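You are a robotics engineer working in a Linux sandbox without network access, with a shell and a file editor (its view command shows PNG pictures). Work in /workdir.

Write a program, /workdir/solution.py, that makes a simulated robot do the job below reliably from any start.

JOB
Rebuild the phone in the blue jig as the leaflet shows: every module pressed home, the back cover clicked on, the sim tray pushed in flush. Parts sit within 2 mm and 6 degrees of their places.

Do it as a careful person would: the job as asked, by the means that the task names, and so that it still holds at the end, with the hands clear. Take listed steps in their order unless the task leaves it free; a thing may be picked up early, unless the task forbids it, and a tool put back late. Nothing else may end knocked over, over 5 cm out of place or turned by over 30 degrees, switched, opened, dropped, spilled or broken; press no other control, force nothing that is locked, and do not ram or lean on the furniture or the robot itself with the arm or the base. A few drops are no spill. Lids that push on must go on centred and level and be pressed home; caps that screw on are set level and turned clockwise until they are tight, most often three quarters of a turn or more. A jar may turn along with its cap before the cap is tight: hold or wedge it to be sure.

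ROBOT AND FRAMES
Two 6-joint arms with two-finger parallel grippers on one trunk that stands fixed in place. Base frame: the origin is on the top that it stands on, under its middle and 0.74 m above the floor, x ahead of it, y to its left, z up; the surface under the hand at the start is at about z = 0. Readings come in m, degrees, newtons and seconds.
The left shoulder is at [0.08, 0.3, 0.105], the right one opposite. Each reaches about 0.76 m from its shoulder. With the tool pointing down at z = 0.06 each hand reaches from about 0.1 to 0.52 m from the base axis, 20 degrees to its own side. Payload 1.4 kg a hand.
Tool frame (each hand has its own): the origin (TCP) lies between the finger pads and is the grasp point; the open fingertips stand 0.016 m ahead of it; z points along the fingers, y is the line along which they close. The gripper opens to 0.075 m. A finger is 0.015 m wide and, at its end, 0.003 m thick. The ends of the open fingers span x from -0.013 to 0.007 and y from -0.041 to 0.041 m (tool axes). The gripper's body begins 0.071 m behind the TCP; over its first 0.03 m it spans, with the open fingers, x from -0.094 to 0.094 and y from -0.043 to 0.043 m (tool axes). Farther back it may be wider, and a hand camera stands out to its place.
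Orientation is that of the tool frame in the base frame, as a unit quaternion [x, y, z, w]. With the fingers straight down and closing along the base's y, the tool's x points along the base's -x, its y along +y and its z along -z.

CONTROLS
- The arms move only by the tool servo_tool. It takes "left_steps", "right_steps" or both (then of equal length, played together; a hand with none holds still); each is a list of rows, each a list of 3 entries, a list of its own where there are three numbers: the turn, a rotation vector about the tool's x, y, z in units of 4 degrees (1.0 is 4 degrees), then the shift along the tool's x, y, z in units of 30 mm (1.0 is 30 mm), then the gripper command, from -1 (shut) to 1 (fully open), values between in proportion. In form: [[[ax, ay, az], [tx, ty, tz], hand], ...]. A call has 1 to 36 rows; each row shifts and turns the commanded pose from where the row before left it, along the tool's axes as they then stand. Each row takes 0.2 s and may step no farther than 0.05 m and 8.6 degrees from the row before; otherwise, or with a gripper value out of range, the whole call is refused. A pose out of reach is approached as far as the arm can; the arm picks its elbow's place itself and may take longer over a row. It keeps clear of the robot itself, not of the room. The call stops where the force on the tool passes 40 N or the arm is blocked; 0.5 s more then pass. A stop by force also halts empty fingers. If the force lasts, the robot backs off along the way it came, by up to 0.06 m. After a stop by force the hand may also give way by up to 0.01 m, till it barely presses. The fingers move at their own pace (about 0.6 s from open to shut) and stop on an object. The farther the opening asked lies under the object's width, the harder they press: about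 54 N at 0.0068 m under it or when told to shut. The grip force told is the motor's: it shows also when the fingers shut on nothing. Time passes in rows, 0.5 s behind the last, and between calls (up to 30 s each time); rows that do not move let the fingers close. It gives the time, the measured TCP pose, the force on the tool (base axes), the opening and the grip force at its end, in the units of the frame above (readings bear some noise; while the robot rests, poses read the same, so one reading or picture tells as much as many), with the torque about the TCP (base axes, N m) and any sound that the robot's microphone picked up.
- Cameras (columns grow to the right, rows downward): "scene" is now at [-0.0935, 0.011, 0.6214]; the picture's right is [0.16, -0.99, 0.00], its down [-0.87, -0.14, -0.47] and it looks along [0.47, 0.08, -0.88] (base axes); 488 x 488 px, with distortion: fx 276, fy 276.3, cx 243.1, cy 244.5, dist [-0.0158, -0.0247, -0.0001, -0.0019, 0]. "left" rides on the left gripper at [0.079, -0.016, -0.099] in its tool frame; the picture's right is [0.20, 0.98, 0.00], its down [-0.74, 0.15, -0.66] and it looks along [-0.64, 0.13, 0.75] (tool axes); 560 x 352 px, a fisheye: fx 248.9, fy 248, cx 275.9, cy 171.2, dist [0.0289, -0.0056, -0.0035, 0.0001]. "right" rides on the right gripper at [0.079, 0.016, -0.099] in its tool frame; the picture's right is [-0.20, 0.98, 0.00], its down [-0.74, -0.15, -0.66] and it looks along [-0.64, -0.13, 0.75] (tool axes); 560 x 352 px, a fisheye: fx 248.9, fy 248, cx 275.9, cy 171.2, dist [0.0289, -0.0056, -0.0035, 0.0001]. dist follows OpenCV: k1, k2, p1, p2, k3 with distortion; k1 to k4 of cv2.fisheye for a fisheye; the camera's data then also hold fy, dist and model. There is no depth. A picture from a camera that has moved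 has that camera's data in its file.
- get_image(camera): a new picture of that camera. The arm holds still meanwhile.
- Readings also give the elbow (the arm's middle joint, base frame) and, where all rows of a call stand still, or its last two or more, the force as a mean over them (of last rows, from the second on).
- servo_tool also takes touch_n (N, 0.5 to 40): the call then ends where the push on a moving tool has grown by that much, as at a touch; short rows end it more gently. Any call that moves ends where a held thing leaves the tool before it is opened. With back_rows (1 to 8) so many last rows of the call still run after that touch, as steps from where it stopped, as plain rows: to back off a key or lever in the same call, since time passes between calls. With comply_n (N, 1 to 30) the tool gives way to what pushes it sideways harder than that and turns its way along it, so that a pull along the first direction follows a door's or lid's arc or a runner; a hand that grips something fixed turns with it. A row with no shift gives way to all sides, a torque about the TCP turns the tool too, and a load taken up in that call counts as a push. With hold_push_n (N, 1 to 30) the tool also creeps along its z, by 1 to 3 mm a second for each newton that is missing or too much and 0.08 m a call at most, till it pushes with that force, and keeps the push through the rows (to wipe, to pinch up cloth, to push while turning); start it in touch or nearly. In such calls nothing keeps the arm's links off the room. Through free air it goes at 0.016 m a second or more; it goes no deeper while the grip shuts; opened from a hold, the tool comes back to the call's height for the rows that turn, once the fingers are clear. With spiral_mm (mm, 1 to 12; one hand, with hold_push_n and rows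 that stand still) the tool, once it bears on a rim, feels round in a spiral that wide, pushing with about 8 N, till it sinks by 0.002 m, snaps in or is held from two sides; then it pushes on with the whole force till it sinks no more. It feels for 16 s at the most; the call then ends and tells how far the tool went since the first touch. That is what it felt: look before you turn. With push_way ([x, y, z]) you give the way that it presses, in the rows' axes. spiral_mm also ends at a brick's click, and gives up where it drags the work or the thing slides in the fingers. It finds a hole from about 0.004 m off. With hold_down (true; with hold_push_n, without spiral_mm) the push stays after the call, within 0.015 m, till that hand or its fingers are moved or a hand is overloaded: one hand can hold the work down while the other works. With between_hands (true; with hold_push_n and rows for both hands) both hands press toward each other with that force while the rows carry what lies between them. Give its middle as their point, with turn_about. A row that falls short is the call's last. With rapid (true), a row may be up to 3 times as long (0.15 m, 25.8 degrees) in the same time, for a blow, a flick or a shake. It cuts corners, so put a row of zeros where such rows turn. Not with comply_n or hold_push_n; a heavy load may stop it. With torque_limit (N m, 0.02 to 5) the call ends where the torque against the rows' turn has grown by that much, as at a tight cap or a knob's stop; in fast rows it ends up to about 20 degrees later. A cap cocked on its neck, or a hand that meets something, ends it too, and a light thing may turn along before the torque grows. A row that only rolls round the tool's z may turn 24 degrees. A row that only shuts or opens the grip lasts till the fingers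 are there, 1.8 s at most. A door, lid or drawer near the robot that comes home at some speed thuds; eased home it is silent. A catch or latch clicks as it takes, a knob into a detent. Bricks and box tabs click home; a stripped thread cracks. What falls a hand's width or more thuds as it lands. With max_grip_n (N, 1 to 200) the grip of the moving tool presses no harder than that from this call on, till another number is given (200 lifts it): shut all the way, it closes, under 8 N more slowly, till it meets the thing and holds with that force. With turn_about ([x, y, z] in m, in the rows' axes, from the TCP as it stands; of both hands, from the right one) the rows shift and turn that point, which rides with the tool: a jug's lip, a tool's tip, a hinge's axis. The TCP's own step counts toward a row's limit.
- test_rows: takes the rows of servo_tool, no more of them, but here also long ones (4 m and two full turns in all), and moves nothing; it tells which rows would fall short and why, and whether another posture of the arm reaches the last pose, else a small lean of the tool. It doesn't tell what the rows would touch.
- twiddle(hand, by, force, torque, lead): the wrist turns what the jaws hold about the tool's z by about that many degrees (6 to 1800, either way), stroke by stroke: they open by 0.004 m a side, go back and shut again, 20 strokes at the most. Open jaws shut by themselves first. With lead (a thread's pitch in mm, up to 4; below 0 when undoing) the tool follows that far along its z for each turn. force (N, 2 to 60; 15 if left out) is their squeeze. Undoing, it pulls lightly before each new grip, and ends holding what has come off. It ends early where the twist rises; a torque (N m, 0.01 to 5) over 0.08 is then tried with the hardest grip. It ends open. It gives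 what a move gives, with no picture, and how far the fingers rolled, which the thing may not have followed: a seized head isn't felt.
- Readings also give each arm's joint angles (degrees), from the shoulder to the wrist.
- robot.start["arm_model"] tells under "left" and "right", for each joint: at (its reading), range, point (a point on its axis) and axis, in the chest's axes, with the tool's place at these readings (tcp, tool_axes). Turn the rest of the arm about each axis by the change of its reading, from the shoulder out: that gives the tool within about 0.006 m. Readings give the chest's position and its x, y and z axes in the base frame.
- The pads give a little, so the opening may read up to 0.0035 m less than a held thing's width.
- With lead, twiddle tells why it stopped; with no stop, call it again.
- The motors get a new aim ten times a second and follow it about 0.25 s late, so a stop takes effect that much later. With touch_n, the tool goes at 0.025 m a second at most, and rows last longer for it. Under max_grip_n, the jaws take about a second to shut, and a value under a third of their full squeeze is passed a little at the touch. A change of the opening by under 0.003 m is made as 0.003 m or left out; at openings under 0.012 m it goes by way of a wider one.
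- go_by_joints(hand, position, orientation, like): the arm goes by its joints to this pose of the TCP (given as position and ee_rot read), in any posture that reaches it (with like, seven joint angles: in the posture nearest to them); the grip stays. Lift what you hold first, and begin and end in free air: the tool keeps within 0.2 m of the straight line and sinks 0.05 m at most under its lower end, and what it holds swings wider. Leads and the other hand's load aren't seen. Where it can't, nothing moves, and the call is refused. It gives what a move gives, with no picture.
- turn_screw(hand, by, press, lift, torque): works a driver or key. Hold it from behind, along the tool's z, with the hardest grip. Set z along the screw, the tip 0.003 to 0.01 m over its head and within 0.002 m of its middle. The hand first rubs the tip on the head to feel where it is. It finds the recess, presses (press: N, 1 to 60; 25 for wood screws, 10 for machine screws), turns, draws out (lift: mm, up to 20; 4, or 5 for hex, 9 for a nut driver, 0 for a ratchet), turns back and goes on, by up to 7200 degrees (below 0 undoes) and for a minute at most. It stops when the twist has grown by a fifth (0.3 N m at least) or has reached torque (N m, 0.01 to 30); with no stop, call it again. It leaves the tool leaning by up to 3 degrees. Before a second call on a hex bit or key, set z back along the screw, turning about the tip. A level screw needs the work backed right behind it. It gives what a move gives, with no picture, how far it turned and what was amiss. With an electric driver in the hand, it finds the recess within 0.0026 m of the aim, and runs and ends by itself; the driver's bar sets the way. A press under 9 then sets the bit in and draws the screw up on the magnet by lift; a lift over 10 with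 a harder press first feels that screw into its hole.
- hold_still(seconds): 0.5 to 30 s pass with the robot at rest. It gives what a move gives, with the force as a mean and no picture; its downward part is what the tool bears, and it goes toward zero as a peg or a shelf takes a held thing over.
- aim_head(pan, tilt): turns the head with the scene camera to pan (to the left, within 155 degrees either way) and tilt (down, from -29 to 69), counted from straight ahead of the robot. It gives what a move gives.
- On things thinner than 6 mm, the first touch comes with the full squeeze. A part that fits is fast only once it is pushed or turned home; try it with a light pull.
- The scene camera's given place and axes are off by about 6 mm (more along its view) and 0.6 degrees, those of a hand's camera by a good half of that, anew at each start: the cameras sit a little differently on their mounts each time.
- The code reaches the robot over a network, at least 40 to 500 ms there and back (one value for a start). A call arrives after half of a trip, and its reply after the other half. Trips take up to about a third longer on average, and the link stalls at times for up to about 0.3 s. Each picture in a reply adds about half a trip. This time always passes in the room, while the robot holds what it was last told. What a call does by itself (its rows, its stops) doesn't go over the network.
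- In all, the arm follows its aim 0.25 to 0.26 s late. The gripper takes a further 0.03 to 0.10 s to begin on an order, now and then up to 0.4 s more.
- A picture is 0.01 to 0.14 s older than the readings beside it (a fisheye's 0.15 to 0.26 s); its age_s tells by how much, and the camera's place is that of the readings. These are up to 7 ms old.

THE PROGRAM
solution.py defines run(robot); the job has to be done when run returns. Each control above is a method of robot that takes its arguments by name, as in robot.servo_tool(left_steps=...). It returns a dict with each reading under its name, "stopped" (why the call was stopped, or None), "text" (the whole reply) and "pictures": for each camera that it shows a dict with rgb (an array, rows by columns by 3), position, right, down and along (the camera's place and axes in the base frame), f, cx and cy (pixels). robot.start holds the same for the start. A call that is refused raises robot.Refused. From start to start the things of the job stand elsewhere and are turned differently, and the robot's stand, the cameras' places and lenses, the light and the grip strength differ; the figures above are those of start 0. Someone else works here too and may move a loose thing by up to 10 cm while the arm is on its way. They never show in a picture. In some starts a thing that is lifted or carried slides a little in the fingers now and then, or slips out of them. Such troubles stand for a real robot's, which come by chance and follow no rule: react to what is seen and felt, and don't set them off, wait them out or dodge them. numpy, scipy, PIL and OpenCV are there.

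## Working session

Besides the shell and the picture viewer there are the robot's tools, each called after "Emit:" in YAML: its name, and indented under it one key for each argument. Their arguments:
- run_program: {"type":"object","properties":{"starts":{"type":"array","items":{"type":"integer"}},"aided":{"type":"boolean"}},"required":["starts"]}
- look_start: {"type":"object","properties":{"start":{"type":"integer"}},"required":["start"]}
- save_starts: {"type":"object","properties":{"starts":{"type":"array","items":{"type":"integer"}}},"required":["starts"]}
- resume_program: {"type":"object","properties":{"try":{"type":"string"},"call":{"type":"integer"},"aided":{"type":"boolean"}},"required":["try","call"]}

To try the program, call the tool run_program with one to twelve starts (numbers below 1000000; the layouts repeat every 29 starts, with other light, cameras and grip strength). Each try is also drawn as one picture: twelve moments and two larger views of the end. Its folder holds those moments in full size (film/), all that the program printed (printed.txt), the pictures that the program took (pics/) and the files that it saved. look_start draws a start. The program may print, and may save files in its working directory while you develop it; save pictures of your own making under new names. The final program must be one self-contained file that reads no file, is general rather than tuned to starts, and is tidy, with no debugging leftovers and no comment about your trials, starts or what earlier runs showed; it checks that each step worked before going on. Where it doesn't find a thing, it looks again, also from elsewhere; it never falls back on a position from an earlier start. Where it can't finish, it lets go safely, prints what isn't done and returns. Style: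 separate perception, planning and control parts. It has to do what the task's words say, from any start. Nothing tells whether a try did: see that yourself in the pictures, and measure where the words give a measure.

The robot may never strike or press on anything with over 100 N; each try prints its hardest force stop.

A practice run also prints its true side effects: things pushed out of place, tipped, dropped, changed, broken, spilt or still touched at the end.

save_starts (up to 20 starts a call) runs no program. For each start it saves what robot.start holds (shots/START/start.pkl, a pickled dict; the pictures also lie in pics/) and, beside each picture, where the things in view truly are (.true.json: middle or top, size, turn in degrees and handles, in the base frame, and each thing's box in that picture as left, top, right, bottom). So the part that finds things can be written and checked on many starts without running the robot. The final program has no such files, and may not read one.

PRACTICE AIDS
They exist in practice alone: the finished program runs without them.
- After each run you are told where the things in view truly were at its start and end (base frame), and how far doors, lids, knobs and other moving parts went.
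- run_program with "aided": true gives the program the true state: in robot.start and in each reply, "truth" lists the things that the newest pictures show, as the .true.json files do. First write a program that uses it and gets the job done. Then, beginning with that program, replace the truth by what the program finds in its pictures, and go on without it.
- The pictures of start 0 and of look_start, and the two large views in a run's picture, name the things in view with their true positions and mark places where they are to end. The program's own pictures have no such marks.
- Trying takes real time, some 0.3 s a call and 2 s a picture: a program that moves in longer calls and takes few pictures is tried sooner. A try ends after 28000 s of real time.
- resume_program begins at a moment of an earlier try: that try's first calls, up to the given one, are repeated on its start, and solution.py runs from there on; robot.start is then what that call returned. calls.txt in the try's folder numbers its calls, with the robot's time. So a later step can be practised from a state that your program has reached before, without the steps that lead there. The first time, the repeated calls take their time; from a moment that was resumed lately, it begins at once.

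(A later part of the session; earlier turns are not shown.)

```bash
cd /workdir; cat src/c_vision.py src/d_search.py
```

```text
# ----------------------------------------------------------------------------
# Perception: cameras, drawing of models, and fitting them to pictures.
# ----------------------------------------------------------------------------

class Lens:
    """Projection of one camera, with a table of rays, several to a pixel."""

    FINE = 2

    def __init__(self, picture):
        self.focal = np.array([picture["f"], picture["fy"]], float)
        self.centre = np.array([picture["cx"], picture["cy"]], float)
        self.dist = np.array(picture["dist"], float)
        self.fisheye = picture["model"] == "fisheye"
        self.height, self.width = picture["rgb"].shape[:2]
        n = self.FINE
        row, column = np.mgrid[:self.height * n, :self.width * n]
        fine = np.stack([column + (row % n + 0.5) / n, row + (n - 0.5 - column % n) / n], -1) / n - 0.5
        self.fine_rays = np.ascontiguousarray(np.moveaxis(self.rays(fine), -1, 0), np.float32)
        self.pixel_rays = self.rays(np.stack(np.mgrid[:self.height, :self.width][::-1], -1))
        self.usable = self.pixel_rays[..., 2] > np.cos(np.radians(60))

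    def _bend(self, flat):
        """Distorted image coordinates of ideal ones."""
        r2 = (flat ** 2).sum(-1, keepdims=True)
        if self.fisheye:
            return flat * (1 + r2 * np.polyval(self.dist[::-1], r2))
        k1, k2, p1, p2, k3 = self.dist
        x, y = flat[..., :1], flat[..., 1:]
        skew = np.concatenate([2 * p1 * x * y + p2 * (r2 + 2 * x * x),
                               2 * p2 * x * y + p1 * (r2 + 2 * y * y)], -1)
        return flat * (1 + r2 * np.polyval([k3, k2, k1], r2)) + skew

    def project(self, points):
        """Pixels of points given in the camera's axes."""
        if self.fisheye:
            off_axis = np.maximum(np.linalg.norm(points[..., :2], axis=-1, keepdims=True), 1e-9)
            flat = points[..., :2] / off_axis * np.minimum(np.arctan2(off_axis, points[..., 2:]), 1.6)
        else:
            flat = np.clip(points[..., :2] / np.maximum(points[..., 2:], 1e-3), -1.1, 1.1)
        return self._bend(flat) * self.focal + self.centre

    def rays(self, pixels):
        """Unit directions of pixels, in the camera's axes."""
        bent = (np.asarray(pixels, float) - self.centre) / self.focal
        flat = bent.copy()
        for _ in range(6):
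            flat += bent - self._bend(flat)
        size = np.maximum(np.linalg.norm(flat, axis=-1, keepdims=True), 1e-9)
        angle = size if self.fisheye else np.arctan(size)
        return np.concatenate([flat / size * np.sin(angle), np.cos(angle)], -1)


@dataclass
class Body:
    """A model in a camera's view. `freedom` is how far it may be off (shift and
    turn in its own axes, about `pivot`); None holds it. A `mask` only hides."""
    solids: list
    pose: np.ndarray
    freedom: tuple = None
    pivot: tuple = (0, 0, 0)
    mask: bool = False
    covariance: np.ndarray = None
    match: float = 0.0
    pixels: int = 0


def window_of(lens, bodies, margin):
    """The part of the picture that holds these bodies, as a pair of slices."""
    pixels = np.vstack([lens.project(carry(body.pose, solid.cage))
                        for body in bodies for solid in body.solids])
    size = (lens.width, lens.height)
    low = np.clip(pixels.min(0) - margin, 0, size).astype(int)
    high = np.clip(pixels.max(0) + margin + 1, 0, size).astype(int)
    return slice(low[1], high[1]), slice(low[0], high[0])


class Drawing:
    """Bodies ray-cast into a window. Faces of a body that have one colour and
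    one direction form a patch; patch 0 is the background."""

    def __init__(self, lens, bodies, window):
        n = lens.FINE
        rows, columns = window
        rays = lens.fine_rays[:, rows.start * n:rows.stop * n, columns.start * n:columns.stop * n]
        self.shape = rows.stop - rows.start, columns.stop - columns.start
        self.fine = n
        self.nearness = np.zeros(rays.shape[1:], np.float32)
        self.patch = np.zeros(rays.shape[1:], np.int32)
        patches = {(-1, "table", 0, 0, 1): 0}
        corner = np.array([columns.start, rows.start])
        for index, body in enumerate(bodies):
            eye = inverse(body.pose)[:3, 3]
            cages = lens.project(carry(body.pose, np.vstack([solid.cage for solid in body.solids])))
            starts = np.cumsum([0] + [len(solid.cage) for solid in body.solids[:-1]])
            lows = np.maximum((np.minimum.reduceat(cages, starts) - corner - 1) * n, 0).astype(int)
            highs = np.maximum((np.maximum.reduceat(cages, starts) - corner + 2) * n, 0).astype(int)
            for solid, low, high in zip(body.solids, lows, highs):
                area = slice(low[1], high[1]), slice(low[0], high[0])
                gap = solid.offsets - solid.normals @ eye
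                front = gap < 0
                if self.patch[area].size == 0 or not front.any():
                    continue
                slopes = solid.normals @ body.pose[:3, :3].T / np.where(abs(gap) < 1e-6, 1e-6, gap)[:, None]
                local = rays[(slice(None),) + area]
                entries = np.tensordot(slopes[front].astype(np.float32), local, 1)
                exits = np.tensordot(slopes[~front].astype(np.float32), local, 1)
                enter, leave, present = entries.min(0), exits.max(0), self.nearness[area]
                if solid.floor is None:
                    hit = enter > np.maximum(leave, present)
                    normals, face, depth = solid.normals[front], entries[:, hit].argmin(0), enter
                else:
                    hit = (enter > present) & (leave < present)
                    normals, face, depth = -solid.normals[~front], exits[:, hit].argmax(0), leave
                keys = [(index, solid.floor if solid.floor and normal[2] > 0.99 else solid.colour,
                         *np.round(normal * 1.2).astype(int).tolist()) for normal in normals]
                present[hit] = depth[hit]
                self.patch[area][hit] = np.array([patches.setdefault(key, len(patches)) for key in keys])[face]
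        self.keys = list(patches)
        self.owner = np.array([key[0] for key in patches])
        self.colours = np.array([np.multiply(COLOURS[key[1]], 1.0 if key[4] > 0 else 0.6) for key in patches])

    def coarse(self, fine_map):
        return cv2.resize(fine_map.astype(np.float32), self.shape[::-1], interpolation=cv2.INTER_AREA)

    def paint(self, colours=None):
        return self.coarse((self.colours if colours is None else colours).astype(np.float32)[self.patch])

    def share(self, indices):
        """How much of each pixel shows one of these bodies."""
        return self.coarse(np.isin(self.owner, indices)[self.patch])

    def cover(self):
        """Sparse matrix: how much of each pixel shows each patch."""
        height, width = self.shape
        n = self.fine
        patches = self.patch.reshape(height, n, width, n).transpose(0, 2, 1, 3).ravel()
        matrix = sparse.csr_matrix((np.full(patches.size, 1 / n ** 2), patches,
                                    np.arange(0, patches.size + 1, n * n)), (height * width, len(self.owner)))
        matrix.sum_duplicates()
        return matrix

    def foremost(self, reach):
        """Nearness and body of the nearest surface within reach of each pixel."""
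        nearness = self.nearness[::self.fine, ::self.fine]
        owner = self.owner[self.patch[::self.fine, ::self.fine]]
        code = np.floor(nearness * 1e7) * 16 + owner + 1
        code = cv2.dilate(code, np.ones((2 * reach + 1,) * 2, np.uint8))
        return code // 16 / 1e7, (code % 16).astype(int) - 1


def soften(image, sigma):
    return cv2.GaussianBlur(image, (0, 0), sigma, borderType=cv2.BORDER_REPLICATE)


def grow(mask, reach):
    return cv2.dilate(mask.astype(np.uint8), np.ones((2 * reach + 1,) * 2, np.uint8)) > 0


def image_flow(lens, body, points):
    """Pixels that points of a body move per mm of its shift and degree of its turn."""
    pivot = body.pose @ pose(body.pivot)
    axes, lever = pivot[:3, :3].T, points - pivot[:3, 3]
    motions = [np.broadcast_to(axis, points.shape) for axis in axes]
    motions += [np.radians(np.cross(axis, lever)) for axis in axes]
    here = lens.project(points)
    return np.stack([(lens.project(points + 0.01 * motion) - here) / 0.01 for motion in motions], -1)


def visible_area(lens, drawing, bodies, window, reach):
    hidden = drawing.share([i for i, body in enumerate(bodies) if body.mask]) > 0
    return lens.usable[window] & ~grow(hidden, reach)


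def texture(image, scale, reach=3.0):
    """Local contrasts of brightness and hue, at a reduced size."""
    logarithm = np.log(image + 20)
    grey = logarithm.mean(-1, keepdims=True)
    mixed = (0.6 * grey + 1.6 * (logarithm - grey)).astype(np.float32)
    if scale > 1:
        height, width = mixed.shape[0] // scale, mixed.shape[1] // scale
        mixed = cv2.resize(mixed[:height * scale, :width * scale], (width, height), interpolation=cv2.INTER_AREA)
    return soften(mixed, 0.6) - soften(mixed, reach)


def align_body(lens, image, bodies, body, reach, scale):
    """Rough alignment from up to `reach` pixels off: small tiles of the drawing are
    matched all around their places, and the pose that suits most of them is taken."""
    half, radius = 5, int(np.ceil(reach / scale))
    window = window_of(lens, [body], (half + 2) * scale)
    window = tuple(slice(part.start // scale * scale, part.stop // scale * scale) for part in window)
    if min(part.stop - part.start for part in window) < (2 * half + 2) * scale:
        return 0.0
    drawing = Drawing(lens, [other for other in bodies if not other.mask], window)
    index = [other is body for other in bodies if not other.mask].index(True)
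    drawn = texture(drawing.paint(), scale)
    border = radius + half
    seen = cv2.copyMakeBorder(texture(image, scale), *[border] * 4, cv2.BORDER_CONSTANT)
    nearness, owner = (layer[scale // 2::scale, scale // 2::scale] for layer in drawing.foremost(2 * scale))
    clear = visible_area(lens, Drawing(lens, bodies, window), bodies, window, 3 * scale)
    strength = np.linalg.norm(np.stack(np.gradient(drawn, axis=(0, 1)), -1), axis=(2, 3))
    strength *= (owner == index) & clear[scale // 2::scale, scale // 2::scale]
    spots = np.argwhere(strength[half:-half, half:-half] > 0.04) + half
    if len(spots) < 12:
        return 0.0
    spots = spots[np.random.default_rng(0).permutation(len(spots))[:160]]
    origin = np.array([window[0].start, window[1].start]) // scale
    scores = []
    for row, column in spots:
        tile = drawn[row - half:row + half + 1, column - half:column + half + 1]
        top, left = origin + (row, column)
        area = seen[top:top + 2 * border + 1, left:left + 2 * border + 1]
        power = cv2.boxFilter((area ** 2).sum(-1), -1, tile.shape[:2], normalize=False)[half:-half, half:-half]
        own = (tile ** 2).sum()
        scores.append(cv2.matchTemplate(area, tile, cv2.TM_CCORR) / np.sqrt(own * (power + 0.15 * own)))
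    scores = np.array(scores).reshape(len(spots), -1)
    liking = np.exp(9 * (scores - 0.5)) + 0.3
    shifts = np.stack(np.mgrid[-radius:radius + 1, -radius:radius + 1][::-1], -1).reshape(-1, 2).astype(float)
    pixels = (spots + origin)[:, ::-1] * scale + (scale - 1) / 2
    flow = image_flow(lens, body, lens.rays(pixels) / nearness[tuple(spots.T)][:, None]) / scale
    stiffness = np.diag(1 / np.square(body.freedom))
    gain = np.linalg.solve(np.einsum("pia,pib->ab", flow, flow) / len(spots) + 0.02 * stiffness, flow.mean(0).T)
    votes = soften(np.log(liking).mean(0).reshape(2 * radius + 1, -1), 1.2).ravel()
    step = gain @ shifts[np.argmax(votes - 0.01 * np.einsum("si,ai,ab,bj,sj->s", shifts, gain, stiffness, gain, shifts))]
    for width in (4, 3, 3, 2, 2, 2, 1.4, 1.4, 1.4, 1, 1, 1, 1):
        apart = shifts - (flow @ step)[:, None]
        belief = liking * np.exp(-(apart ** 2).sum(-1) / (2 * width ** 2))
        belief /= belief.sum(1, keepdims=True) + 1e-9
        mean = np.einsum("ps,psi->pi", belief, apart)
        scatter = (apart * belief[..., None]).transpose(0, 2, 1) @ apart - mean[:, :, None] * mean[:, None]
        values, vectors = np.linalg.eigh(np.eye(2) - scatter / width ** 2)
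        firmness = vectors * values.clip(0.25, 1)[:, None] @ vectors.transpose(0, 2, 1)
        trust = 0.2 / width ** 2
        information = trust * np.einsum("pia,pij,pjb->ab", flow, firmness, flow) + stiffness
        step = step + np.linalg.solve(information, trust * np.einsum("pia,pi->a", flow, mean) - stiffness @ step)
    body.pose = body.pose @ pose(body.pivot) @ pose(step[:3], step[3:]) @ inverse(pose(body.pivot))
    return float((belief * scores).sum(1).mean())


class Comparison:
    """A drawing set against the picture. The patches' colours, a slowly changing
    light and the sharpness are fitted first, so that only the geometry is left to differ."""

    BLUR = 0.7
    LIGHT_REACH = 5.0
    COLOUR_TRUST = 0.6

    def __init__(self, lens, image, bodies, window):
        self.drawing = drawing = Drawing(lens, bodies, window)
        self.seen = image[window]
        prior = soften(drawing.paint(), self.BLUR)
        seams = (cv2.morphologyEx(drawing.patch.astype(np.float32), cv2.MORPH_GRADIENT, np.ones((3, 3), np.uint8)) > 0)
        self.valid = visible_area(lens, drawing, bodies, window, 3) & grow(drawing.coarse(seams) > 0, 2)
        model = self._fit_colours(prior)
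        self.slope = np.stack(np.gradient(model, axis=(1, 0)), -1)
        crispness = model - soften(model, 0.9)
        amount = ((self.seen - model) * crispness)[self.valid].sum() / ((crispness[self.valid] ** 2).sum() + 1)
        self.model = model + np.clip(amount, -1.0, 1.0) * crispness
        self.error = self.seen - self.model
        contrast = cv2.dilate(np.linalg.norm(self.slope, axis=(2, 3)), np.ones((3, 3), np.uint8))
        self.weight = self.valid / (50 + (0.2 * contrast) ** 2 + soften((self.error ** 2).sum(-1), 0.8))

    def _fit_colours(self, prior):
        drawing, used = self.drawing, self.valid.ravel()
        gain = (self.seen[self.valid].sum(0) + 1) / (prior[self.valid].sum(0) + 1)
        expected = drawing.colours * gain
        taps = cv2.getGaussianKernel(5, self.BLUR).ravel()
        height, width = drawing.shape
        down, across = (sparse.diags(taps, np.arange(-2, 3), (size, size)) for size in drawing.shape)
        cover = (sparse.kron(down, sparse.eye(width), "csr")[used] @
                 (sparse.kron(sparse.eye(height), across, "csr") @ drawing.cover()))
        cover = sparse.diags(1 / np.asarray(cover.sum(1)).ravel()) @ cover
        normal = (cover.T @ cover).toarray() + self.COLOUR_TRUST * np.eye(len(expected))
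        weight = self.valid[..., None].astype(np.float32)
        brightness = soften(self.seen * weight, self.LIGHT_REACH) + 0.5
        self.light = np.ones_like(prior)
        for _ in range(3):
            target = (self.seen / self.light)[self.valid]
            self.colours = np.linalg.solve(normal, cover.T @ target + self.COLOUR_TRUST * expected).clip(1)
            model = soften(drawing.paint(self.colours), self.BLUR)
            self.light = brightness / (soften(model * weight, self.LIGHT_REACH) + 0.5)
        return model * self.light


def fit_bodies(lens, image, bodies, rounds=4, focus=None):
    """Fine alignment: move the free bodies until their drawing agrees with the picture."""
    free = [(i, body, body.pose.copy()) for i, body in enumerate(bodies) if body.freedom is not None]
    for _ in range(rounds):
        window = window_of(lens, focus or [body for _, body, _ in free], 5)
        if min(part.stop - part.start for part in window) < 8:
            return
        state = Comparison(lens, image, bodies, window)
        nearness, owner = state.drawing.foremost(3)
        seen_slope = np.stack(np.gradient(state.seen, axis=(1, 0)), -1)
        largest = 0.0
        for index, body, start in free:
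            mine = (owner == index) & state.valid
            flow = image_flow(lens, body, lens.pixel_rays[window][mine] / nearness[mine, None])
            change = -(state.slope[mine] @ flow)
            weighted = change * state.weight[mine, None, None] / 4
            information = np.einsum("pca,pcb->ab", weighted, change)
            pull = np.einsum("pca,pc->a", weighted, state.error[mine])
            stiffness = 1 / np.square(body.freedom)
            pivot = body.pose @ pose(body.pivot)
            offset = twist_of(inverse(start @ pose(body.pivot)) @ pivot)
            covariance = np.linalg.inv(information + np.diag(stiffness))
            step = covariance @ (1.3 * pull - stiffness * offset)
            body.pose = pivot @ pose(step[:3], step[3:]) @ inverse(pose(body.pivot))
            body.covariance = covariance
            body.pixels = int(mine.sum())
            body.match = float((seen_slope[mine] * state.slope[mine]).sum() /
                               (np.linalg.norm(seen_slope[mine]) * np.linalg.norm(state.slope[mine]) + 1e-9))
            largest = max(largest, np.sqrt(np.square(flow @ step).sum() / max(body.pixels, 1)))
        if largest < 0.04:
            return


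def camera_pose(picture):
    """Where a picture says that its camera was."""
    result = np.eye(4)
    result[:3, :3] = Rotation.from_matrix(np.c_[picture["right"], picture["down"], picture["along"]]).as_matrix()
    result[:3, 3] = np.multiply(picture["position"], 1000)
    return result


def top_view(lens, image, camera, area, height, cell):
    """The picture laid onto a level plane: rows run along y, columns along x."""
    x, y = np.meshgrid(np.arange(area[0], area[1], cell), np.arange(area[2], area[3], cell))
    points = carry(inverse(camera), np.stack([x, y, np.full(x.shape, height)], -1))
    pixels = lens.project(points).astype(np.float32)
    inside = cv2.remap(lens.usable.astype(np.uint8), pixels, None, cv2.INTER_NEAREST) * (points[..., 2] > 0)
    return cv2.remap(image, pixels, None, cv2.INTER_LINEAR, borderMode=cv2.BORDER_REPLICATE), inside > 0, pixels


def top_drawing(solids, cell):
    """A model seen from straight above, in the layout of `top_view`, and where it has features."""
    radius = max(np.linalg.norm(solid.points[:, :2], axis=1).max() for solid in solids)
    half, distance = int(radius / cell) + 6, 5000.0
    lens = Lens({"f": distance / cell, "fy": distance / cell, "cx": half, "cy": half, "dist": np.zeros(5),
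                 "model": "plain", "rgb": np.empty((2 * half + 1, 2 * half + 1))})
    drawing = Drawing(lens, [Body(solids, pose((0, 0, distance), (180, 0, 0)))], (slice(0, 2 * half + 1),) * 2)
    return drawing.paint()[::-1], grow(drawing.share([0])[::-1] > 0, 3)


def propose_places(lens, image, camera, solids, area, height, cell, count):
    """Likeliest places (x, y, yaw) of a model lying level in an area, best first."""
    drawn, outline = top_drawing(solids, cell)
    half = len(drawn) // 2
    wider = np.add(area, np.multiply([-1, 1, -1, 1], half * cell))
    seen, inside, _ = top_view(lens, image, camera, wider, height, cell)
    seen, drawn = texture(seen, 1, 6.0) * inside[..., None], texture(drawn, 1, 6.0) * outline[..., None]
    energy, own = (seen ** 2).sum(-1), (drawn ** 2).sum()
    yaws = np.linspace(-180, 180, 4 * max(6, half // 2), endpoint=False)
    scores = []
    for yaw in yaws:
        turn = cv2.getRotationMatrix2D((half, half), -yaw, 1)
        tile, shape = (cv2.warpAffine(layer, turn, outline.shape) for layer in (drawn, outline.astype(np.float32)))
        power = cv2.matchTemplate(energy, shape, cv2.TM_CCORR).clip(0)
        scores.append(cv2.matchTemplate(seen, tile, cv2.TM_CCORR) / np.sqrt(own * (power + 0.2 * own)))
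    scores, places, near = np.array(scores), [], max(2, half // 4)
    for _ in range(count):
        turn, row, column = np.unravel_index(scores.argmax(), scores.shape)
        places.append((area[0] + column * cell, area[2] + row * cell, yaws[turn], scores.max()))
        scores[abs(wrap(yaws - yaws[turn])) < 50, max(row - near, 0):row + near, max(column - near, 0):column + near] = -1
    return places
```

```bash
cd /workdir; cat src/e_estimate.py src/f_scene.py src/g_plan.py
```

```text
# ----------------------------------------------------------------------------
# Perception: where the arms and the fixtures truly are.
# ----------------------------------------------------------------------------

class Chain:
    """The joints of one arm, as the robot describes them. Works on stacks of angles."""

    ELBOW_UP = (0, 20, 95, 65, 90, 0)

    def __init__(self, model, chest):
        self.used = np.linalg.norm(model["axis"], axis=1) > 0.5
        self.at, self.limits = (np.array(model[key], float)[self.used] for key in ("at", "range"))
        self.points = (np.array(model["point"])[self.used] + chest) * 1000
        self.axes = np.array(model["axis"])[self.used]
        self.axes /= np.linalg.norm(self.axes, axis=1, keepdims=True)
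        self.screws = np.zeros((6, 4, 4))
        self.screws[:, :3, :3] = np.cross(np.eye(3), self.axes[:, None])
        self.screws[:, :3, 3] = np.cross(self.points, self.axes)
        self.tool = np.eye(4)
        self.tool[:3, :3] = Rotation.from_matrix(np.transpose(model["tool_axes"])).as_matrix()
        self.tool[:3, 3] = np.add(model["tcp"], chest) * 1000

    def links(self, angles):
        frames = [np.broadcast_to(np.eye(4), np.shape(angles)[:-1] + (4, 4))]
        for screw, turn in zip(self.screws, np.moveaxis(np.radians(angles - self.at), -1, 0)[..., None, None]):
            frames.append(frames[-1] @ (np.eye(4) + np.sin(turn) * screw + (1 - np.cos(turn)) * (screw @ screw)))
        return frames

    def forward(self, angles):
        return self.links(angles)[-1] @ self.tool

    def solve(self, goals, seed=None):
        """Angles that put the tool at the goals, limits aside; nan where there are none."""
        shape, goals = np.shape(goals)[:-2], np.reshape(goals, (-1, 4, 4))
        angles = np.zeros((len(goals), 6)) + (self.ELBOW_UP if seed is None else seed)
        if seed is None:
            reach = goals[:, :3, 3] - self.points[0]
            angles[:, 0] = self.axes[0, 2] * np.degrees(np.arctan2(reach[:, 1], reach[:, 0]))
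            left = turn_of(np.linalg.inv(self.forward(angles)) @ goals)
            angles[:, 5] = left @ self.tool[:3, :3].T @ self.axes[5]
        for _ in range(20):
            frames = self.links(angles)
            tool = frames[-1] @ self.tool
            error = np.c_[goals[:, :3, 3] - tool[:, :3, 3], turn_of(goals @ np.linalg.inv(tool))]
            if abs(error).max() < 1e-4:
                break
            columns = []
            for frame, point, axis in zip(frames, self.points, self.axes):
                axis, lever = frame[:, :3, :3] @ axis, tool[:, :3, 3] - (frame @ [*point, 1])[:, :3]
                columns.append(np.c_[np.radians(np.cross(axis, lever)), axis])
            slope = np.stack(columns, 1)
            step = np.linalg.solve(slope @ slope.transpose(0, 2, 1) + 1e-4 * np.eye(6), slope @ error[..., None])[..., 0]
            angles += step / np.maximum(abs(step).max(1, keepdims=True) / 25, 1)
        angles[abs(error).max(1) > 0.05] = np.nan
        return wrap(angles).reshape(shape + (6,))

    def room(self, angles):
        """Degrees to the nearest joint limit."""
        return np.nan_to_num(np.minimum(angles - self.limits[:, 0], self.limits[:, 1] - angles).min(-1), nan=-180)


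class Estimate:
    """Kalman filter over the arms' errors and the fixtures' places. An arm has joint
    offsets, a shifted foot, a shifted tip, and play that changes with each move."""

    ARM_DOUBT = np.r_[[1.5] * 3, [2.5] * 3, 3, 3, 3, 0.8, 0.8, 0.3, 1.5, 1.5, 1.5, 0.4, 0.4, 0.4]
    PLAY = np.array([0.5, 0.5, 0.3, 0.18, 0.18, 0.18])
    PLACE_DOUBT = np.array([10, 10, 0.3, 2.5])

    def __init__(self, chains):
        self.chains = chains
        sizes = {**{side: 24 for side in chains}, **{name: 4 for name in FIXTURES}}
        ends = np.cumsum(list(sizes.values()))
        self.slots = {name: np.arange(end - size, end) for (name, size), end in zip(sizes.items(), ends)}
        self.state = np.zeros(ends[-1])
        self.covariance = np.diag(np.r_[np.tile(np.r_[self.ARM_DOUBT, self.PLAY], len(chains)),
                                        np.tile(self.PLACE_DOUBT, len(FIXTURES))] ** 2)

    def put(self, fixture, place):
        """Start anew with a fixture at a roughly known place."""
        slot = self.slots[fixture]
        self.state[slot] = place[0, 3], place[1, 3], 0, yaw_of(place)
        self.covariance[slot] = self.covariance[:, slot] = 0
        self.covariance[slot, slot] = self.PLACE_DOUBT ** 2

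    def place(self, fixture, state=None):
        return flat_pose(*(self.state if state is None else state)[self.slots[fixture]])

    def _errors(self, side, state=None):
        offsets, foot, tip, play = (self.state if state is None else state)[self.slots[side]].reshape(4, 6)
        base = pose(self.chains[side].points[0])
        return offsets, base @ pose(foot[:3], foot[3:]) @ inverse(base), TIP_IN_TOOL @ pose(*(tip + play).reshape(2, 3))

    def tip(self, side, angles, state=None):
        """True pose of the fingertips at these joint readings."""
        offsets, foot, tip = self._errors(side, state)
        return foot @ self.chains[side].forward(angles + offsets) @ tip

    def angles(self, side, tips):
        """Joint readings at which the fingertips truly are at these poses."""
        offsets, foot, tip = self._errors(side)
        return self.chains[side].solve(inverse(foot) @ np.asarray(tips) @ inverse(tip)) - offsets

    def stir(self, side, distance):
        """A move of this length renews the play, the more the longer it is."""
        play, kept = self.slots[side][-6:], np.exp(-(distance / 40) ** 2)
        self.state[play] *= kept
        self.covariance[play] *= kept
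        self.covariance[:, play] *= kept
        self.covariance[play, play] += max(1 - kept ** 2, 0.5) * self.PLAY ** 2

    def _linearise(self, side, angles, fixture, seen):
        def misfit(state):
            return twist_of(inverse(self.tip(side, angles, state)) @ self.place(fixture, state) @ seen)
        error, slope = misfit(self.state), np.zeros((6, len(self.state)))
        for index in np.r_[self.slots[side], self.slots[fixture]]:
            slope[:, index] = (misfit(self.state + 0.01 * np.eye(len(self.state))[index]) - error) / 0.01
        return error, slope

    def doubt(self, side, angles, fixture):
        """Standard deviations of the tip's shift and turn relative to a fixture."""
        _, slope = self._linearise(side, angles, fixture, inverse(self.place(fixture)) @ self.tip(side, angles))
        return np.sqrt(np.diag(slope @ self.covariance @ slope.T))

    def observe(self, side, angles, fixture, seen, noise):
        """Take in the tip's pose in a fixture's frame, with its covariance in the tip's axes.
        Returns how many standard deviations off it was."""
        before = self.state.copy()
        for _ in range(2):
            error, slope = self._linearise(side, angles, fixture, seen)
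            error += slope @ (before - self.state)
            firmness = np.linalg.inv(slope @ self.covariance @ slope.T + noise)
            gain = self.covariance @ slope.T @ firmness
            self.state = before - gain @ error
        self.covariance -= gain @ slope @ self.covariance
        self.covariance = (self.covariance + self.covariance.T) / 2
        return float(np.sqrt(error @ firmness @ error))


# ----------------------------------------------------------------------------
# Perception: what lies where.
# ----------------------------------------------------------------------------

WORK_AREA = (40, 600, -450, 500)


@dataclass
class Whereabouts:
    """A part's pose on its `holder`: a fixture's name, "table", or a hand's side."""
    holder: str
    pose: np.ndarray


class Scene:
    GOOD_MATCH = 0.62

    def __init__(self, robot, estimate):
        self.robot, self.estimate = robot, estimate
        self.lens = Lens(robot.start["pictures"]["scene"])
        self.parts = {part: Whereabouts(part.rest, flat_pose(*part.post[:2], POST_TOP))
                      for part in LEAFLET_ORDER if part.rest}

    def solids_of(self, fixture, without=None):
        return FIXTURES[fixture] + [solid for part, where in self.parts.items()
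                                    if where.holder == fixture and part is not without
                                    for solid in moved(part.solids, where.pose)]

    def place_of(self, part):
        where = self.parts[part]
        return where.pose if where.holder == "table" else self.estimate.place(where.holder) @ where.pose

    def find_from_afar(self, picture, solids):
        """Best place of a large thing in a picture of the scene camera, and how well it fits."""
        image, camera = picture["rgb"].astype(np.float32), camera_pose(picture)
        height = np.median([solid.points[:, 2].mean() for solid in solids])
        places = propose_places(self.lens, image, camera, solids, WORK_AREA, min(height, 16), 3, 3)
        bodies = [Body(solids, inverse(camera) @ flat_pose(x, y, 0, yaw), (8, 8, 0.5, 0.1, 0.1, 5))
                  for x, y, yaw, score in places if score > 0.75 * places[0][3]]
        for body in bodies:
            align_body(self.lens, image, [body], body, 5, 1)
            fit_bodies(self.lens, image, [body], 5)
        best = max(bodies, key=lambda body: body.match)
        place = camera @ best.pose
        return flat_pose(*place[:2, 3], 0, yaw_of(place)), best.match

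    def calibrate(self, hand, image):
        """Find the open fingers in a picture of their own camera."""
        fingers = Body(finger_solids(hand.opening), hand.mount, (5, 5, 5, 0.3, 0.3, 0.3), (0, 0, -10))
        palm = Body(PALM, hand.mount, mask=True)
        for reach, scale in ((24, 2), (6, 1)):
            align_body(hand.lens, image, [fingers, palm], fingers, reach, scale)
            palm.pose = fingers.pose
        fit_bodies(hand.lens, image, [fingers, palm], 8)
        if fingers.match > 0.75:
            hand.mount = fingers.pose
        return fingers.match > 0.75

    def look(self, hand, fixture, part=None, freedom=None):
        """Take a picture with a hand's camera, learn from it where the hand is relative to
        a fixture, and fit a part that is in view. Returns the fitted bodies."""
        image = hand.picture()
        view = inverse(hand.camera)
        place = self.estimate.place(fixture)
        doubt = self.estimate.doubt(hand.side, hand.angles, fixture)
        shift, turn = max(2.0, 2 * doubt[:3].max()), max(1.0, 2 * doubt[3:].max())
        pivot = (inverse(place) @ hand.tip)[:3, 3]
        anchor = Body(self.solids_of(fixture, part), view @ place, (shift,) * 3 + (turn,) * 3, pivot)
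        bodies = [anchor, Body(finger_solids(hand.opening, 0.3) + PALM, hand.mount, mask=True)]
        subject = None
        if part is not None:
            where = self.parts[part]
            held = where.holder == hand.side
            subject = Body(part.solids, hand.mount @ where.pose if held else view @ self.place_of(part))
            bodies.append(subject)
        stages = [(60, 3), (16, 2), (6, 1)] if shift > 6 else [(16, 2), (6, 1)] if shift > 3 else [(6, 1)]
        for reach, scale in stages:
            align_body(hand.lens, image, bodies if subject is None or held else bodies[:2], anchor, reach, scale)
        if subject is not None and not held:
            subject.pose = anchor.pose @ inverse(place) @ self.place_of(part)
        fit_bodies(hand.lens, image, bodies, 5)
        if anchor.match > self.GOOD_MATCH:
            seen = inverse(anchor.pose) @ hand.mount
            axes = np.kron(np.eye(2), seen[:3, :3])
            noise = 9 * axes.T @ anchor.covariance @ axes + 0.04 ** 2 * np.eye(6)
            anchor.surprise = self.estimate.observe(hand.side, hand.angles, fixture, seen, noise)
        if subject is not None:
            if not held:
                subject.pose = anchor.pose @ where.pose
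            subject.freedom, anchor.freedom = freedom, None
            fit_bodies(hand.lens, image, bodies, 6)
            if subject.match > self.GOOD_MATCH:
                where.pose = inverse(hand.mount if held else anchor.pose) @ subject.pose
        self.last = image, bodies
        return anchor, subject


# ----------------------------------------------------------------------------
# Planning: which hand takes a part, and how.
# ----------------------------------------------------------------------------

class Trouble(Exception):
    """A step did not work."""


TRAVEL_HEIGHT = 52.0
LEAST_ROOM = 3.0


def raised(frame, height):
    return pose((0, 0, height)) @ frame


def at_height(frame, height):
    return raised(frame, height - frame[2, 3])


@dataclass
class Grasp:
    """A hand, its tip's pose in a part's frame, and the part's width between the fingers."""
    side: str
    pose: np.ndarray
    width: float
    cost: float


def leaning_pose(point, yaw, pitch):
    """Tip pose whose lower corner is at the point's height."""
    return raised(hand_pose(point, yaw, pitch), 0.4 * TIP_LENGTH * abs(np.sin(np.radians(pitch))))


def strain(estimate, side, tips):
    """Cost of working at each set of tip poses; infinite where one is out of reach,
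    at its own height or at that of travel."""
    tips = np.array([[[tip, at_height(tip, max(TRAVEL_HEIGHT, tip[2, 3]))] for tip in row] for row in tips])
    angles = estimate.angles(side, tips)
    room = estimate.chains[side].room(angles).min((1, 2))
    stretch = np.nan_to_num(np.clip(85 - angles[..., 2], 0, None)).max((1, 2))
    return np.where(room < LEAST_ROOM, np.inf, 0.15 * stretch + np.clip(8 - room, 0, None))


def grasps(estimate, part, places):
    """The ways to hold a part at all of these places, best first."""
    ways = [(leaning_pose(point, yaw, pitch), width, 6 * rank + 0.8 * abs(pitch))
            for rank, (axis, point, width) in enumerate(part.grips)
            for yaw in {"y": (0, 180), "x": (90, -90)}[axis]
            for pitch in (0, 5, -5, 10, -10, 15, -15, 20, -20)]
    found = []
    for side in estimate.chains:
        costs = strain(estimate, side, [[place @ way[0] for place in places] for way in ways])
        found += [Grasp(side, tip, width, cost + extra) for (tip, width, cost), extra in zip(ways, costs) if extra < np.inf]
    return sorted(found, key=lambda grasp: grasp.cost)
```

```bash
cd /workdir; cat src/h_control.py src/i_job.py; cat dev/harness.py dev/exp4.py build.sh
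```

```text
# ----------------------------------------------------------------------------
# Control: one hand, moved in true coordinates.
# ----------------------------------------------------------------------------

class Hand:
    """The soft joints trail their command by a `slack`, which is tracked and allowed for.
    The first joint, which bears no weight, also trails its motor by some backlash."""

    ROWS_PER_CALL = 36
    BACKLASH = 0.13
    USUAL_SLACK = np.array([0.24, 0.3, 0.15, 0.1, 0.07, 0.08])
    MOST_SLACK = np.array([0.7, 1.0, 1.0, 0.8, 0.5, 0.5])

    def __init__(self, robot, side, estimate):
        self.robot, self.side, self.estimate = robot, side, estimate
        self.chain = estimate.chains[side]
        self._read(robot.start, robot.start[f"{side}_joint angles"][0])
        self.slack = np.zeros(6)
        picture = robot.start["pictures"][side]
        self.lens = Lens(picture)
        self.mount = inverse(camera_pose(picture)) @ self.chain.forward(self.angles) @ TIP_IN_TOOL
        self.asked_opening = self.opening

    def _read(self, reply, swing):
        tool = np.eye(4)
        tool[:3, :3] = Rotation.from_quat(reply[f"{self.side}_ee_rot"]).as_matrix()
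        tool[:3, 3] = np.multiply(reply[f"{self.side}_position"], 1000)
        self.angles = self.chain.solve(tool, np.array(reply[f"{self.side}_joint angles"])[self.chain.used])
        self.angles[0] += np.clip(swing - self.angles[0], -self.BACKLASH, self.BACKLASH)
        self.opening = reply[f"{self.side}_opening"] * 1000
        self.force = np.array(reply[f"{self.side}_force"])
        self.reply = reply

    @property
    def tip(self):
        return self.estimate.tip(self.side, self.angles)

    @property
    def camera(self):
        return self.tip @ inverse(self.mount)

    def picture(self):
        return self.robot.get_image(camera=self.side)["pictures"][self.side]["rgb"].astype(np.float32)

    def _play(self, commands, **options):
        """Run through joint commands, one to a row. Returns why it stopped early, if it did."""
        grip = float(np.clip(2 * self.asked_opening / WIDEST - 1, -1, 1))
        for first in range(0, len(commands), self.ROWS_PER_CALL):
            batch = commands[first:first + self.ROWS_PER_CALL]
            tools = self.chain.forward(np.array([self.angles + self.slack, *batch]))
            rows = [[(turn_of(step) / 4).tolist(), (step[:3, 3] / 30).tolist(), grip]
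                    for step in np.linalg.inv(tools[:-1]) @ tools[1:]]
            swing = self.angles[0]
            for command in batch:
                swing = np.clip(swing, command[0] - 3 * self.BACKLASH, command[0] + 3 * self.BACKLASH)
            self._read(self.robot.servo_tool(**{f"{self.side}_steps": rows}, **options), swing)
            if self.reply["stopped"] or "out of reach" in self.reply["text"]:
                self.slack = np.zeros(6)
                return self.reply["stopped"] or "out of reach"
            self.slack = batch[-1] - self.angles
        return None

    def _path(self, tips, pace):
        """Joint angles along straight lines, turning the way that the joints allow."""
        ends = self.estimate.angles(self.side, tips)
        if np.isnan(ends).any():
            raise Trouble(f"the {self.side} hand cannot reach so far")
        path = [self.angles]
        for end in ends:
            samples = self.chain.forward(np.linspace(path[-1], end, 9))
            turn = 8 * np.linalg.norm(turn_of(np.linalg.inv(samples[:-1]) @ samples[1:]), axis=1).max()
            here, there = samples[[0, -1], :3, 3]
            count = int(max(np.linalg.norm(there - here) / pace, turn / 7)) + 1
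            line = self.chain.forward(np.linspace(path[-1], end, count + 1))
            line[:, :3, 3] = np.linspace(here, there, count + 1)
            path += list(self.chain.solve(line[1:], np.linspace(path[-1], end, count + 1)[1:]))

    def _lead(self, path):
        """Commands for a path: each joint is led by the slack that its direction takes."""
        slack, commands = self.slack.clip(-self.MOST_SLACK, self.MOST_SLACK), []
        for before, angles in zip(path, path[1:]):
            change = angles - before
            slack = slack + (np.sign(change) * self.USUAL_SLACK - slack) * np.minimum(abs(change) / 0.08, 1)
            commands.append(angles + slack)
        return commands

    def move(self, *tips, opening=None, pace=30.0, free=True, **options):
        """Move through true tip poses. Returns why it stopped early, if it did.
        A move through `free` air also corrects the tracked slack."""
        if opening is not None:
            self.asked_opening = opening
        step = twist_of(inverse(self.tip) @ tips[-1])
        self.estimate.stir(self.side, np.linalg.norm(step[:3]) + 2 * np.linalg.norm(step[3:]))
        path = self._path(tips, pace)
        commands = self._lead(path)
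        stopped = self._play(commands + commands[-1:], **options)
        if free and not stopped:
            self.slack += 0.3 * (commands[-1] - path[-1] - self.slack)
            self.slack = self.slack.clip(-self.MOST_SLACK, self.MOST_SLACK)
        return stopped

    def miss(self, goal):
        """How far the tip is off a goal: sideways, and in height."""
        offset = self.tip[:3, 3] - goal[:3, 3]
        return np.linalg.norm(offset[:2]), abs(offset[2])

    def settle(self, goal, tolerance, tries=6, **options):
        """Move to a goal and correct by the readings until it is met (sideways, and in height)."""
        for _ in range(tries):
            if self.move(goal, **options) or np.less(self.miss(goal), tolerance).all():
                break
        return np.less(self.miss(goal), tolerance).all()

    def grip(self, opening, force=None, rows=1):
        self.asked_opening = opening
        self._play([self.angles + self.slack] * rows, **({} if force is None else {"max_grip_n": force}))


# ----------------------------------------------------------------------------
# Control: the steps of the job.
# ----------------------------------------------------------------------------

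LYING = (1.5, 1.5, 0.02, 0.05, 0.05, 4)
HELD = (0.7, 0.7, 0.12, 1.5, 1.5, 2)
LANDED = (1.5, 1.5, 1.5, 5, 5, 5)


class Job:
    def __init__(self, robot):
        self.robot = robot
        start = robot.start
        self.estimate = Estimate({side: Chain(start["arm_model"][side], start["chest position"]) for side in ("left", "right")})
        self.scene = Scene(robot, self.estimate)
        self.hands = {side: Hand(robot, side, self.estimate) for side in self.estimate.chains}
        self.busy = None

    def survey(self):
        for name in FIXTURES:
            place, match = self.scene.find_from_afar(self.robot.start["pictures"]["scene"], self.scene.solids_of(name))
            self.estimate.put(name, place)
        for hand in self.hands.values():
            self.scene.calibrate(hand, self.robot.start["pictures"][hand.side]["rgb"].astype(np.float32))

    def seat(self, part):
        return self.estimate.place("jig") @ flat_pose(*part.seat)

    def take_turn(self, side):
        """Clear the other hand out of the way."""
        for other in self.hands.values():
            if other.side != side and self.busy != side:
                self.travel(other, hand_pose((230, np.sign(other.chain.points[0, 1]) * 350, 110), 0))
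        self.busy = side
        return self.hands[side]

    def travel(self, hand, goal, opening=None):
        """Up, over and down to a goal."""
        route = [at_height(tip, TRAVEL_HEIGHT) for tip in (hand.tip, goal) if tip[2, 3] < TRAVEL_HEIGHT - 3]
        if hand.move(*route, goal, opening=opening):
            raise Trouble(f"the {hand.side} hand was stopped on its way")

    def align(self, hand, goal, look, tolerance, tries=4):
        """Move and look in turns until the hand is at a goal, which the looks may shift."""
        for _ in range(tries):
            hand.settle(goal(), np.multiply(tolerance, 0.7), pace=6)
            look()
            if np.less(hand.miss(goal()), tolerance).all():
                return True
        return False

    def pick(self, part, grasp):
        hand, where = self.take_turn(grasp.side), self.scene.parts[part]
        fixture = where.holder

        def goal():
            return self.scene.place_of(part) @ grasp.pose

        def look():
            return self.scene.look(hand, fixture, part, LYING)

        above = part.size[2] - grasp.pose[2, 3]
        self.travel(hand, at_height(goal(), TRAVEL_HEIGHT), grasp.width + 8)
        look()
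        hand.move(raised(goal(), above + 6))
        look()
        self.align(hand, goal, look, (0.9, 0.6))
        hand.grip(0, 15, 4)
        anchor, subject = look()
        self.scene.parts[part] = Whereabouts(hand.side, inverse(hand.mount) @ subject.pose)
        hand.move(raised(hand.tip, 12), pace=6)
        return hand

    def place(self, hand, part, grasp):
        where = self.scene.parts[part]

        def goal(height):
            return raised(self.seat(part), height) @ inverse(where.pose)

        def look():
            return self.scene.look(hand, "jig", part, HELD)

        self.travel(hand, at_height(goal(0), TRAVEL_HEIGHT - 5))
        look()
        hover = max(part.seat[2] + 2.5, 31.5, 32 - grasp.pose[2, 3]) - part.seat[2]
        hand.move(goal(hover + 4))
        look()
        self.align(hand, lambda: goal(hover), look, (0.5, 1.0))
        hand.move(goal(-4), pace=2, free=False)
        look()
        hand.grip(grasp.width + 4)
        self.scene.parts[part] = Whereabouts("jig", flat_pose(*part.seat))
        hand.move(raised(hand.tip, 12), pace=6)
        self.scene.look(hand, "jig", part, LANDED)

    def press(self, hand, part, grasp):
        def goal():
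            return self.seat(part) @ pose((0, 0, part.size[2] + 4 - grasp.pose[2, 3])) @ grasp.pose

        hand.move(raised(goal(), 3), opening=0)
        self.align(hand, goal, lambda: self.scene.look(hand, "jig"), (0.9, 1.5))
        for force in (6, 6, 6, 6, 6):
            hand.move(raised(hand.tip, -60), pace=4, free=False, touch_n=force)
            self.scene.look(hand, "jig")
        hand.move(raised(hand.tip, 15), pace=8, opening=grasp.width + 8)
        self.scene.look(hand, "jig", part, LANDED)

    def fit_in(self, part):
        grasp = grasps(self.estimate, part, [self.scene.place_of(part), self.seat(part)])[0]
        hand = self.pick(part, grasp)
        self.place(hand, part, grasp)
        self.press(hand, part, grasp)


import pickle, time
np.set_printoptions(suppress=True, linewidth=220, precision=2)
LOG = open('log.txt', 'w')
def log(*a): print(*a, file=LOG, flush=True)
class Spy:
    def __init__(s, robot): s.r = robot; s.start = robot.start; s.Refused = robot.Refused; s.n = 0; s.pics = 0; s.rec = []; s.truth = robot.start.get('truth')
    def __getattr__(s, name):
        def call(**k):
            t = time.time(); r = getattr(s.r, name)(**k); s.n += 1
            if r.get('truth'): s.truth = r['truth']
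            s.rec.append((name, k, {a: b for a, b in r.items()}))
            if name == 'get_image': s.pics += 1; log('   #%d picture %d %s' % (s.n, s.pics, k['camera'])); return r
            h = 'left' if 'left_steps' in k or k.get('hand') == 'left' else 'right'
            extra = [l for l in r['text'].split('\n') if not l.startswith(('clock', 'left_', 'right_', 'chest', 'head', 'left joints', 'right joints'))]
            log('   #%d %s %s rows %d %s t=%.1f F=%s op=%.1f gf=%s' % (s.n, name[:5], h, len(k.get(h + '_steps', [])), {a: b for a, b in k.items() if not a.endswith('_steps')} or '', r['clock'], r[h + '_force'], r[h + '_opening'] * 1000, r[h + '_grip_force']), r['stopped'] or '', extra or '', r.get('sound', ''))
            return r
        return call
    def save(s): pickle.dump(dict(start=s.start, rec=s.rec), open('rec.pkl', 'wb'))
def snap(scene, hand, name, focus=None, k=3):
    image, bodies = scene.last
    w = window_of(hand.lens, [focus or bodies[0]], 25 if focus else 8)
    if min(p.stop - p.start for p in w) < 8: return
    s = Comparison(hand.lens, image, bodies, w)
    im = np.hstack([((a.clip(0, 255) / 255) ** 0.7 * 255)[::-1, ::-1, ::-1] for a in (s.seen, s.model)]).astype(np.uint8)
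    cv2.imwrite(name + '.png', cv2.resize(im, None, fx=k, fy=k, interpolation=cv2.INTER_CUBIC))
def true_of(robot, name):
    for t in robot.truth or []:
        if name in t['name']: return np.array(t['centre']) * 1000, (t['yaw'] + 270) % 360 - 180, t['tilt'], np.array(t['foot_top_z']) * 1000
def run(robot):
    robot = Spy(robot)
    try: main(robot)
    finally: robot.save()
def instrument(job, robot, snaps=True):
    S = job.scene; E = job.estimate; old = S.look; count = [0]
    def look(hand, fixture, part=None, freedom=None, **k):
        t = time.time(); before = hand.tip; a, b = old(hand, fixture, part, freedom, **k); count[0] += 1
        msg = 'L%d %s m%.2f s%.1f jump %s tip %s' % (robot.pics, fixture, a.match, getattr(a, 'surprise', -1), (hand.tip - before)[:3, 3], (inverse(E.place(fixture)) @ hand.tip)[:3, 3])
        if b is not None and b.covariance is not None:
            ref = flat_pose(*part.seat) if fixture == 'jig' else flat_pose(*part.post[:2], POST_TOP) if part.post else np.eye(4)
            msg += ' | %s m%.2f px%d rel %s' % (part.name, b.match, b.pixels, twist_of(inverse(a.pose @ ref) @ b.pose))
            if S.parts[part].holder == hand.side: msg += ' tip-in-part %s' % inverse(S.parts[part].pose)[:3, 3]
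        log(msg)
        if snaps and b is not None: snap(S, hand, 'L%03d' % robot.pics, b)
        return a, b
    S.look = look
    for name in [n for n in vars(Job) if not n.startswith('_') and n not in ('seat', 'travel', 'align', 'take_turn') and callable(vars(Job)[n])]:
        def wrapped(*a, _f=getattr(job, name), _n=name, **k):
            log('==', _n, *[getattr(x, 'name', None) or (x.side + ' yaw %.0f' % yaw_of(x.pose @ pose(turn=(0, 180, 0))) + ' cost %.1f' % x.cost if isinstance(x, Grasp) else '') for x in a]); return _f(*a, **k)
        setattr(job, name, wrapped)
def main(robot):
    job = Job(robot); instrument(job, robot); job.survey()
    for part in LEAFLET_ORDER[:int(__import__("os").environ.get("N", 4))]:
        job.fit_in(part); log('TRUE', true_of(robot, part.name))
#!/bin/bash
# build.sh [experiment]  : with an argument appends the harness and dev/<experiment>.py
cd /workdir
cat src/*.py > solution.py
if [ -n "$1" ]; then cat dev/harness.py dev/$1.py >> solution.py; fi
python -m py_compile solution.py && rm -rf __pycache__
```

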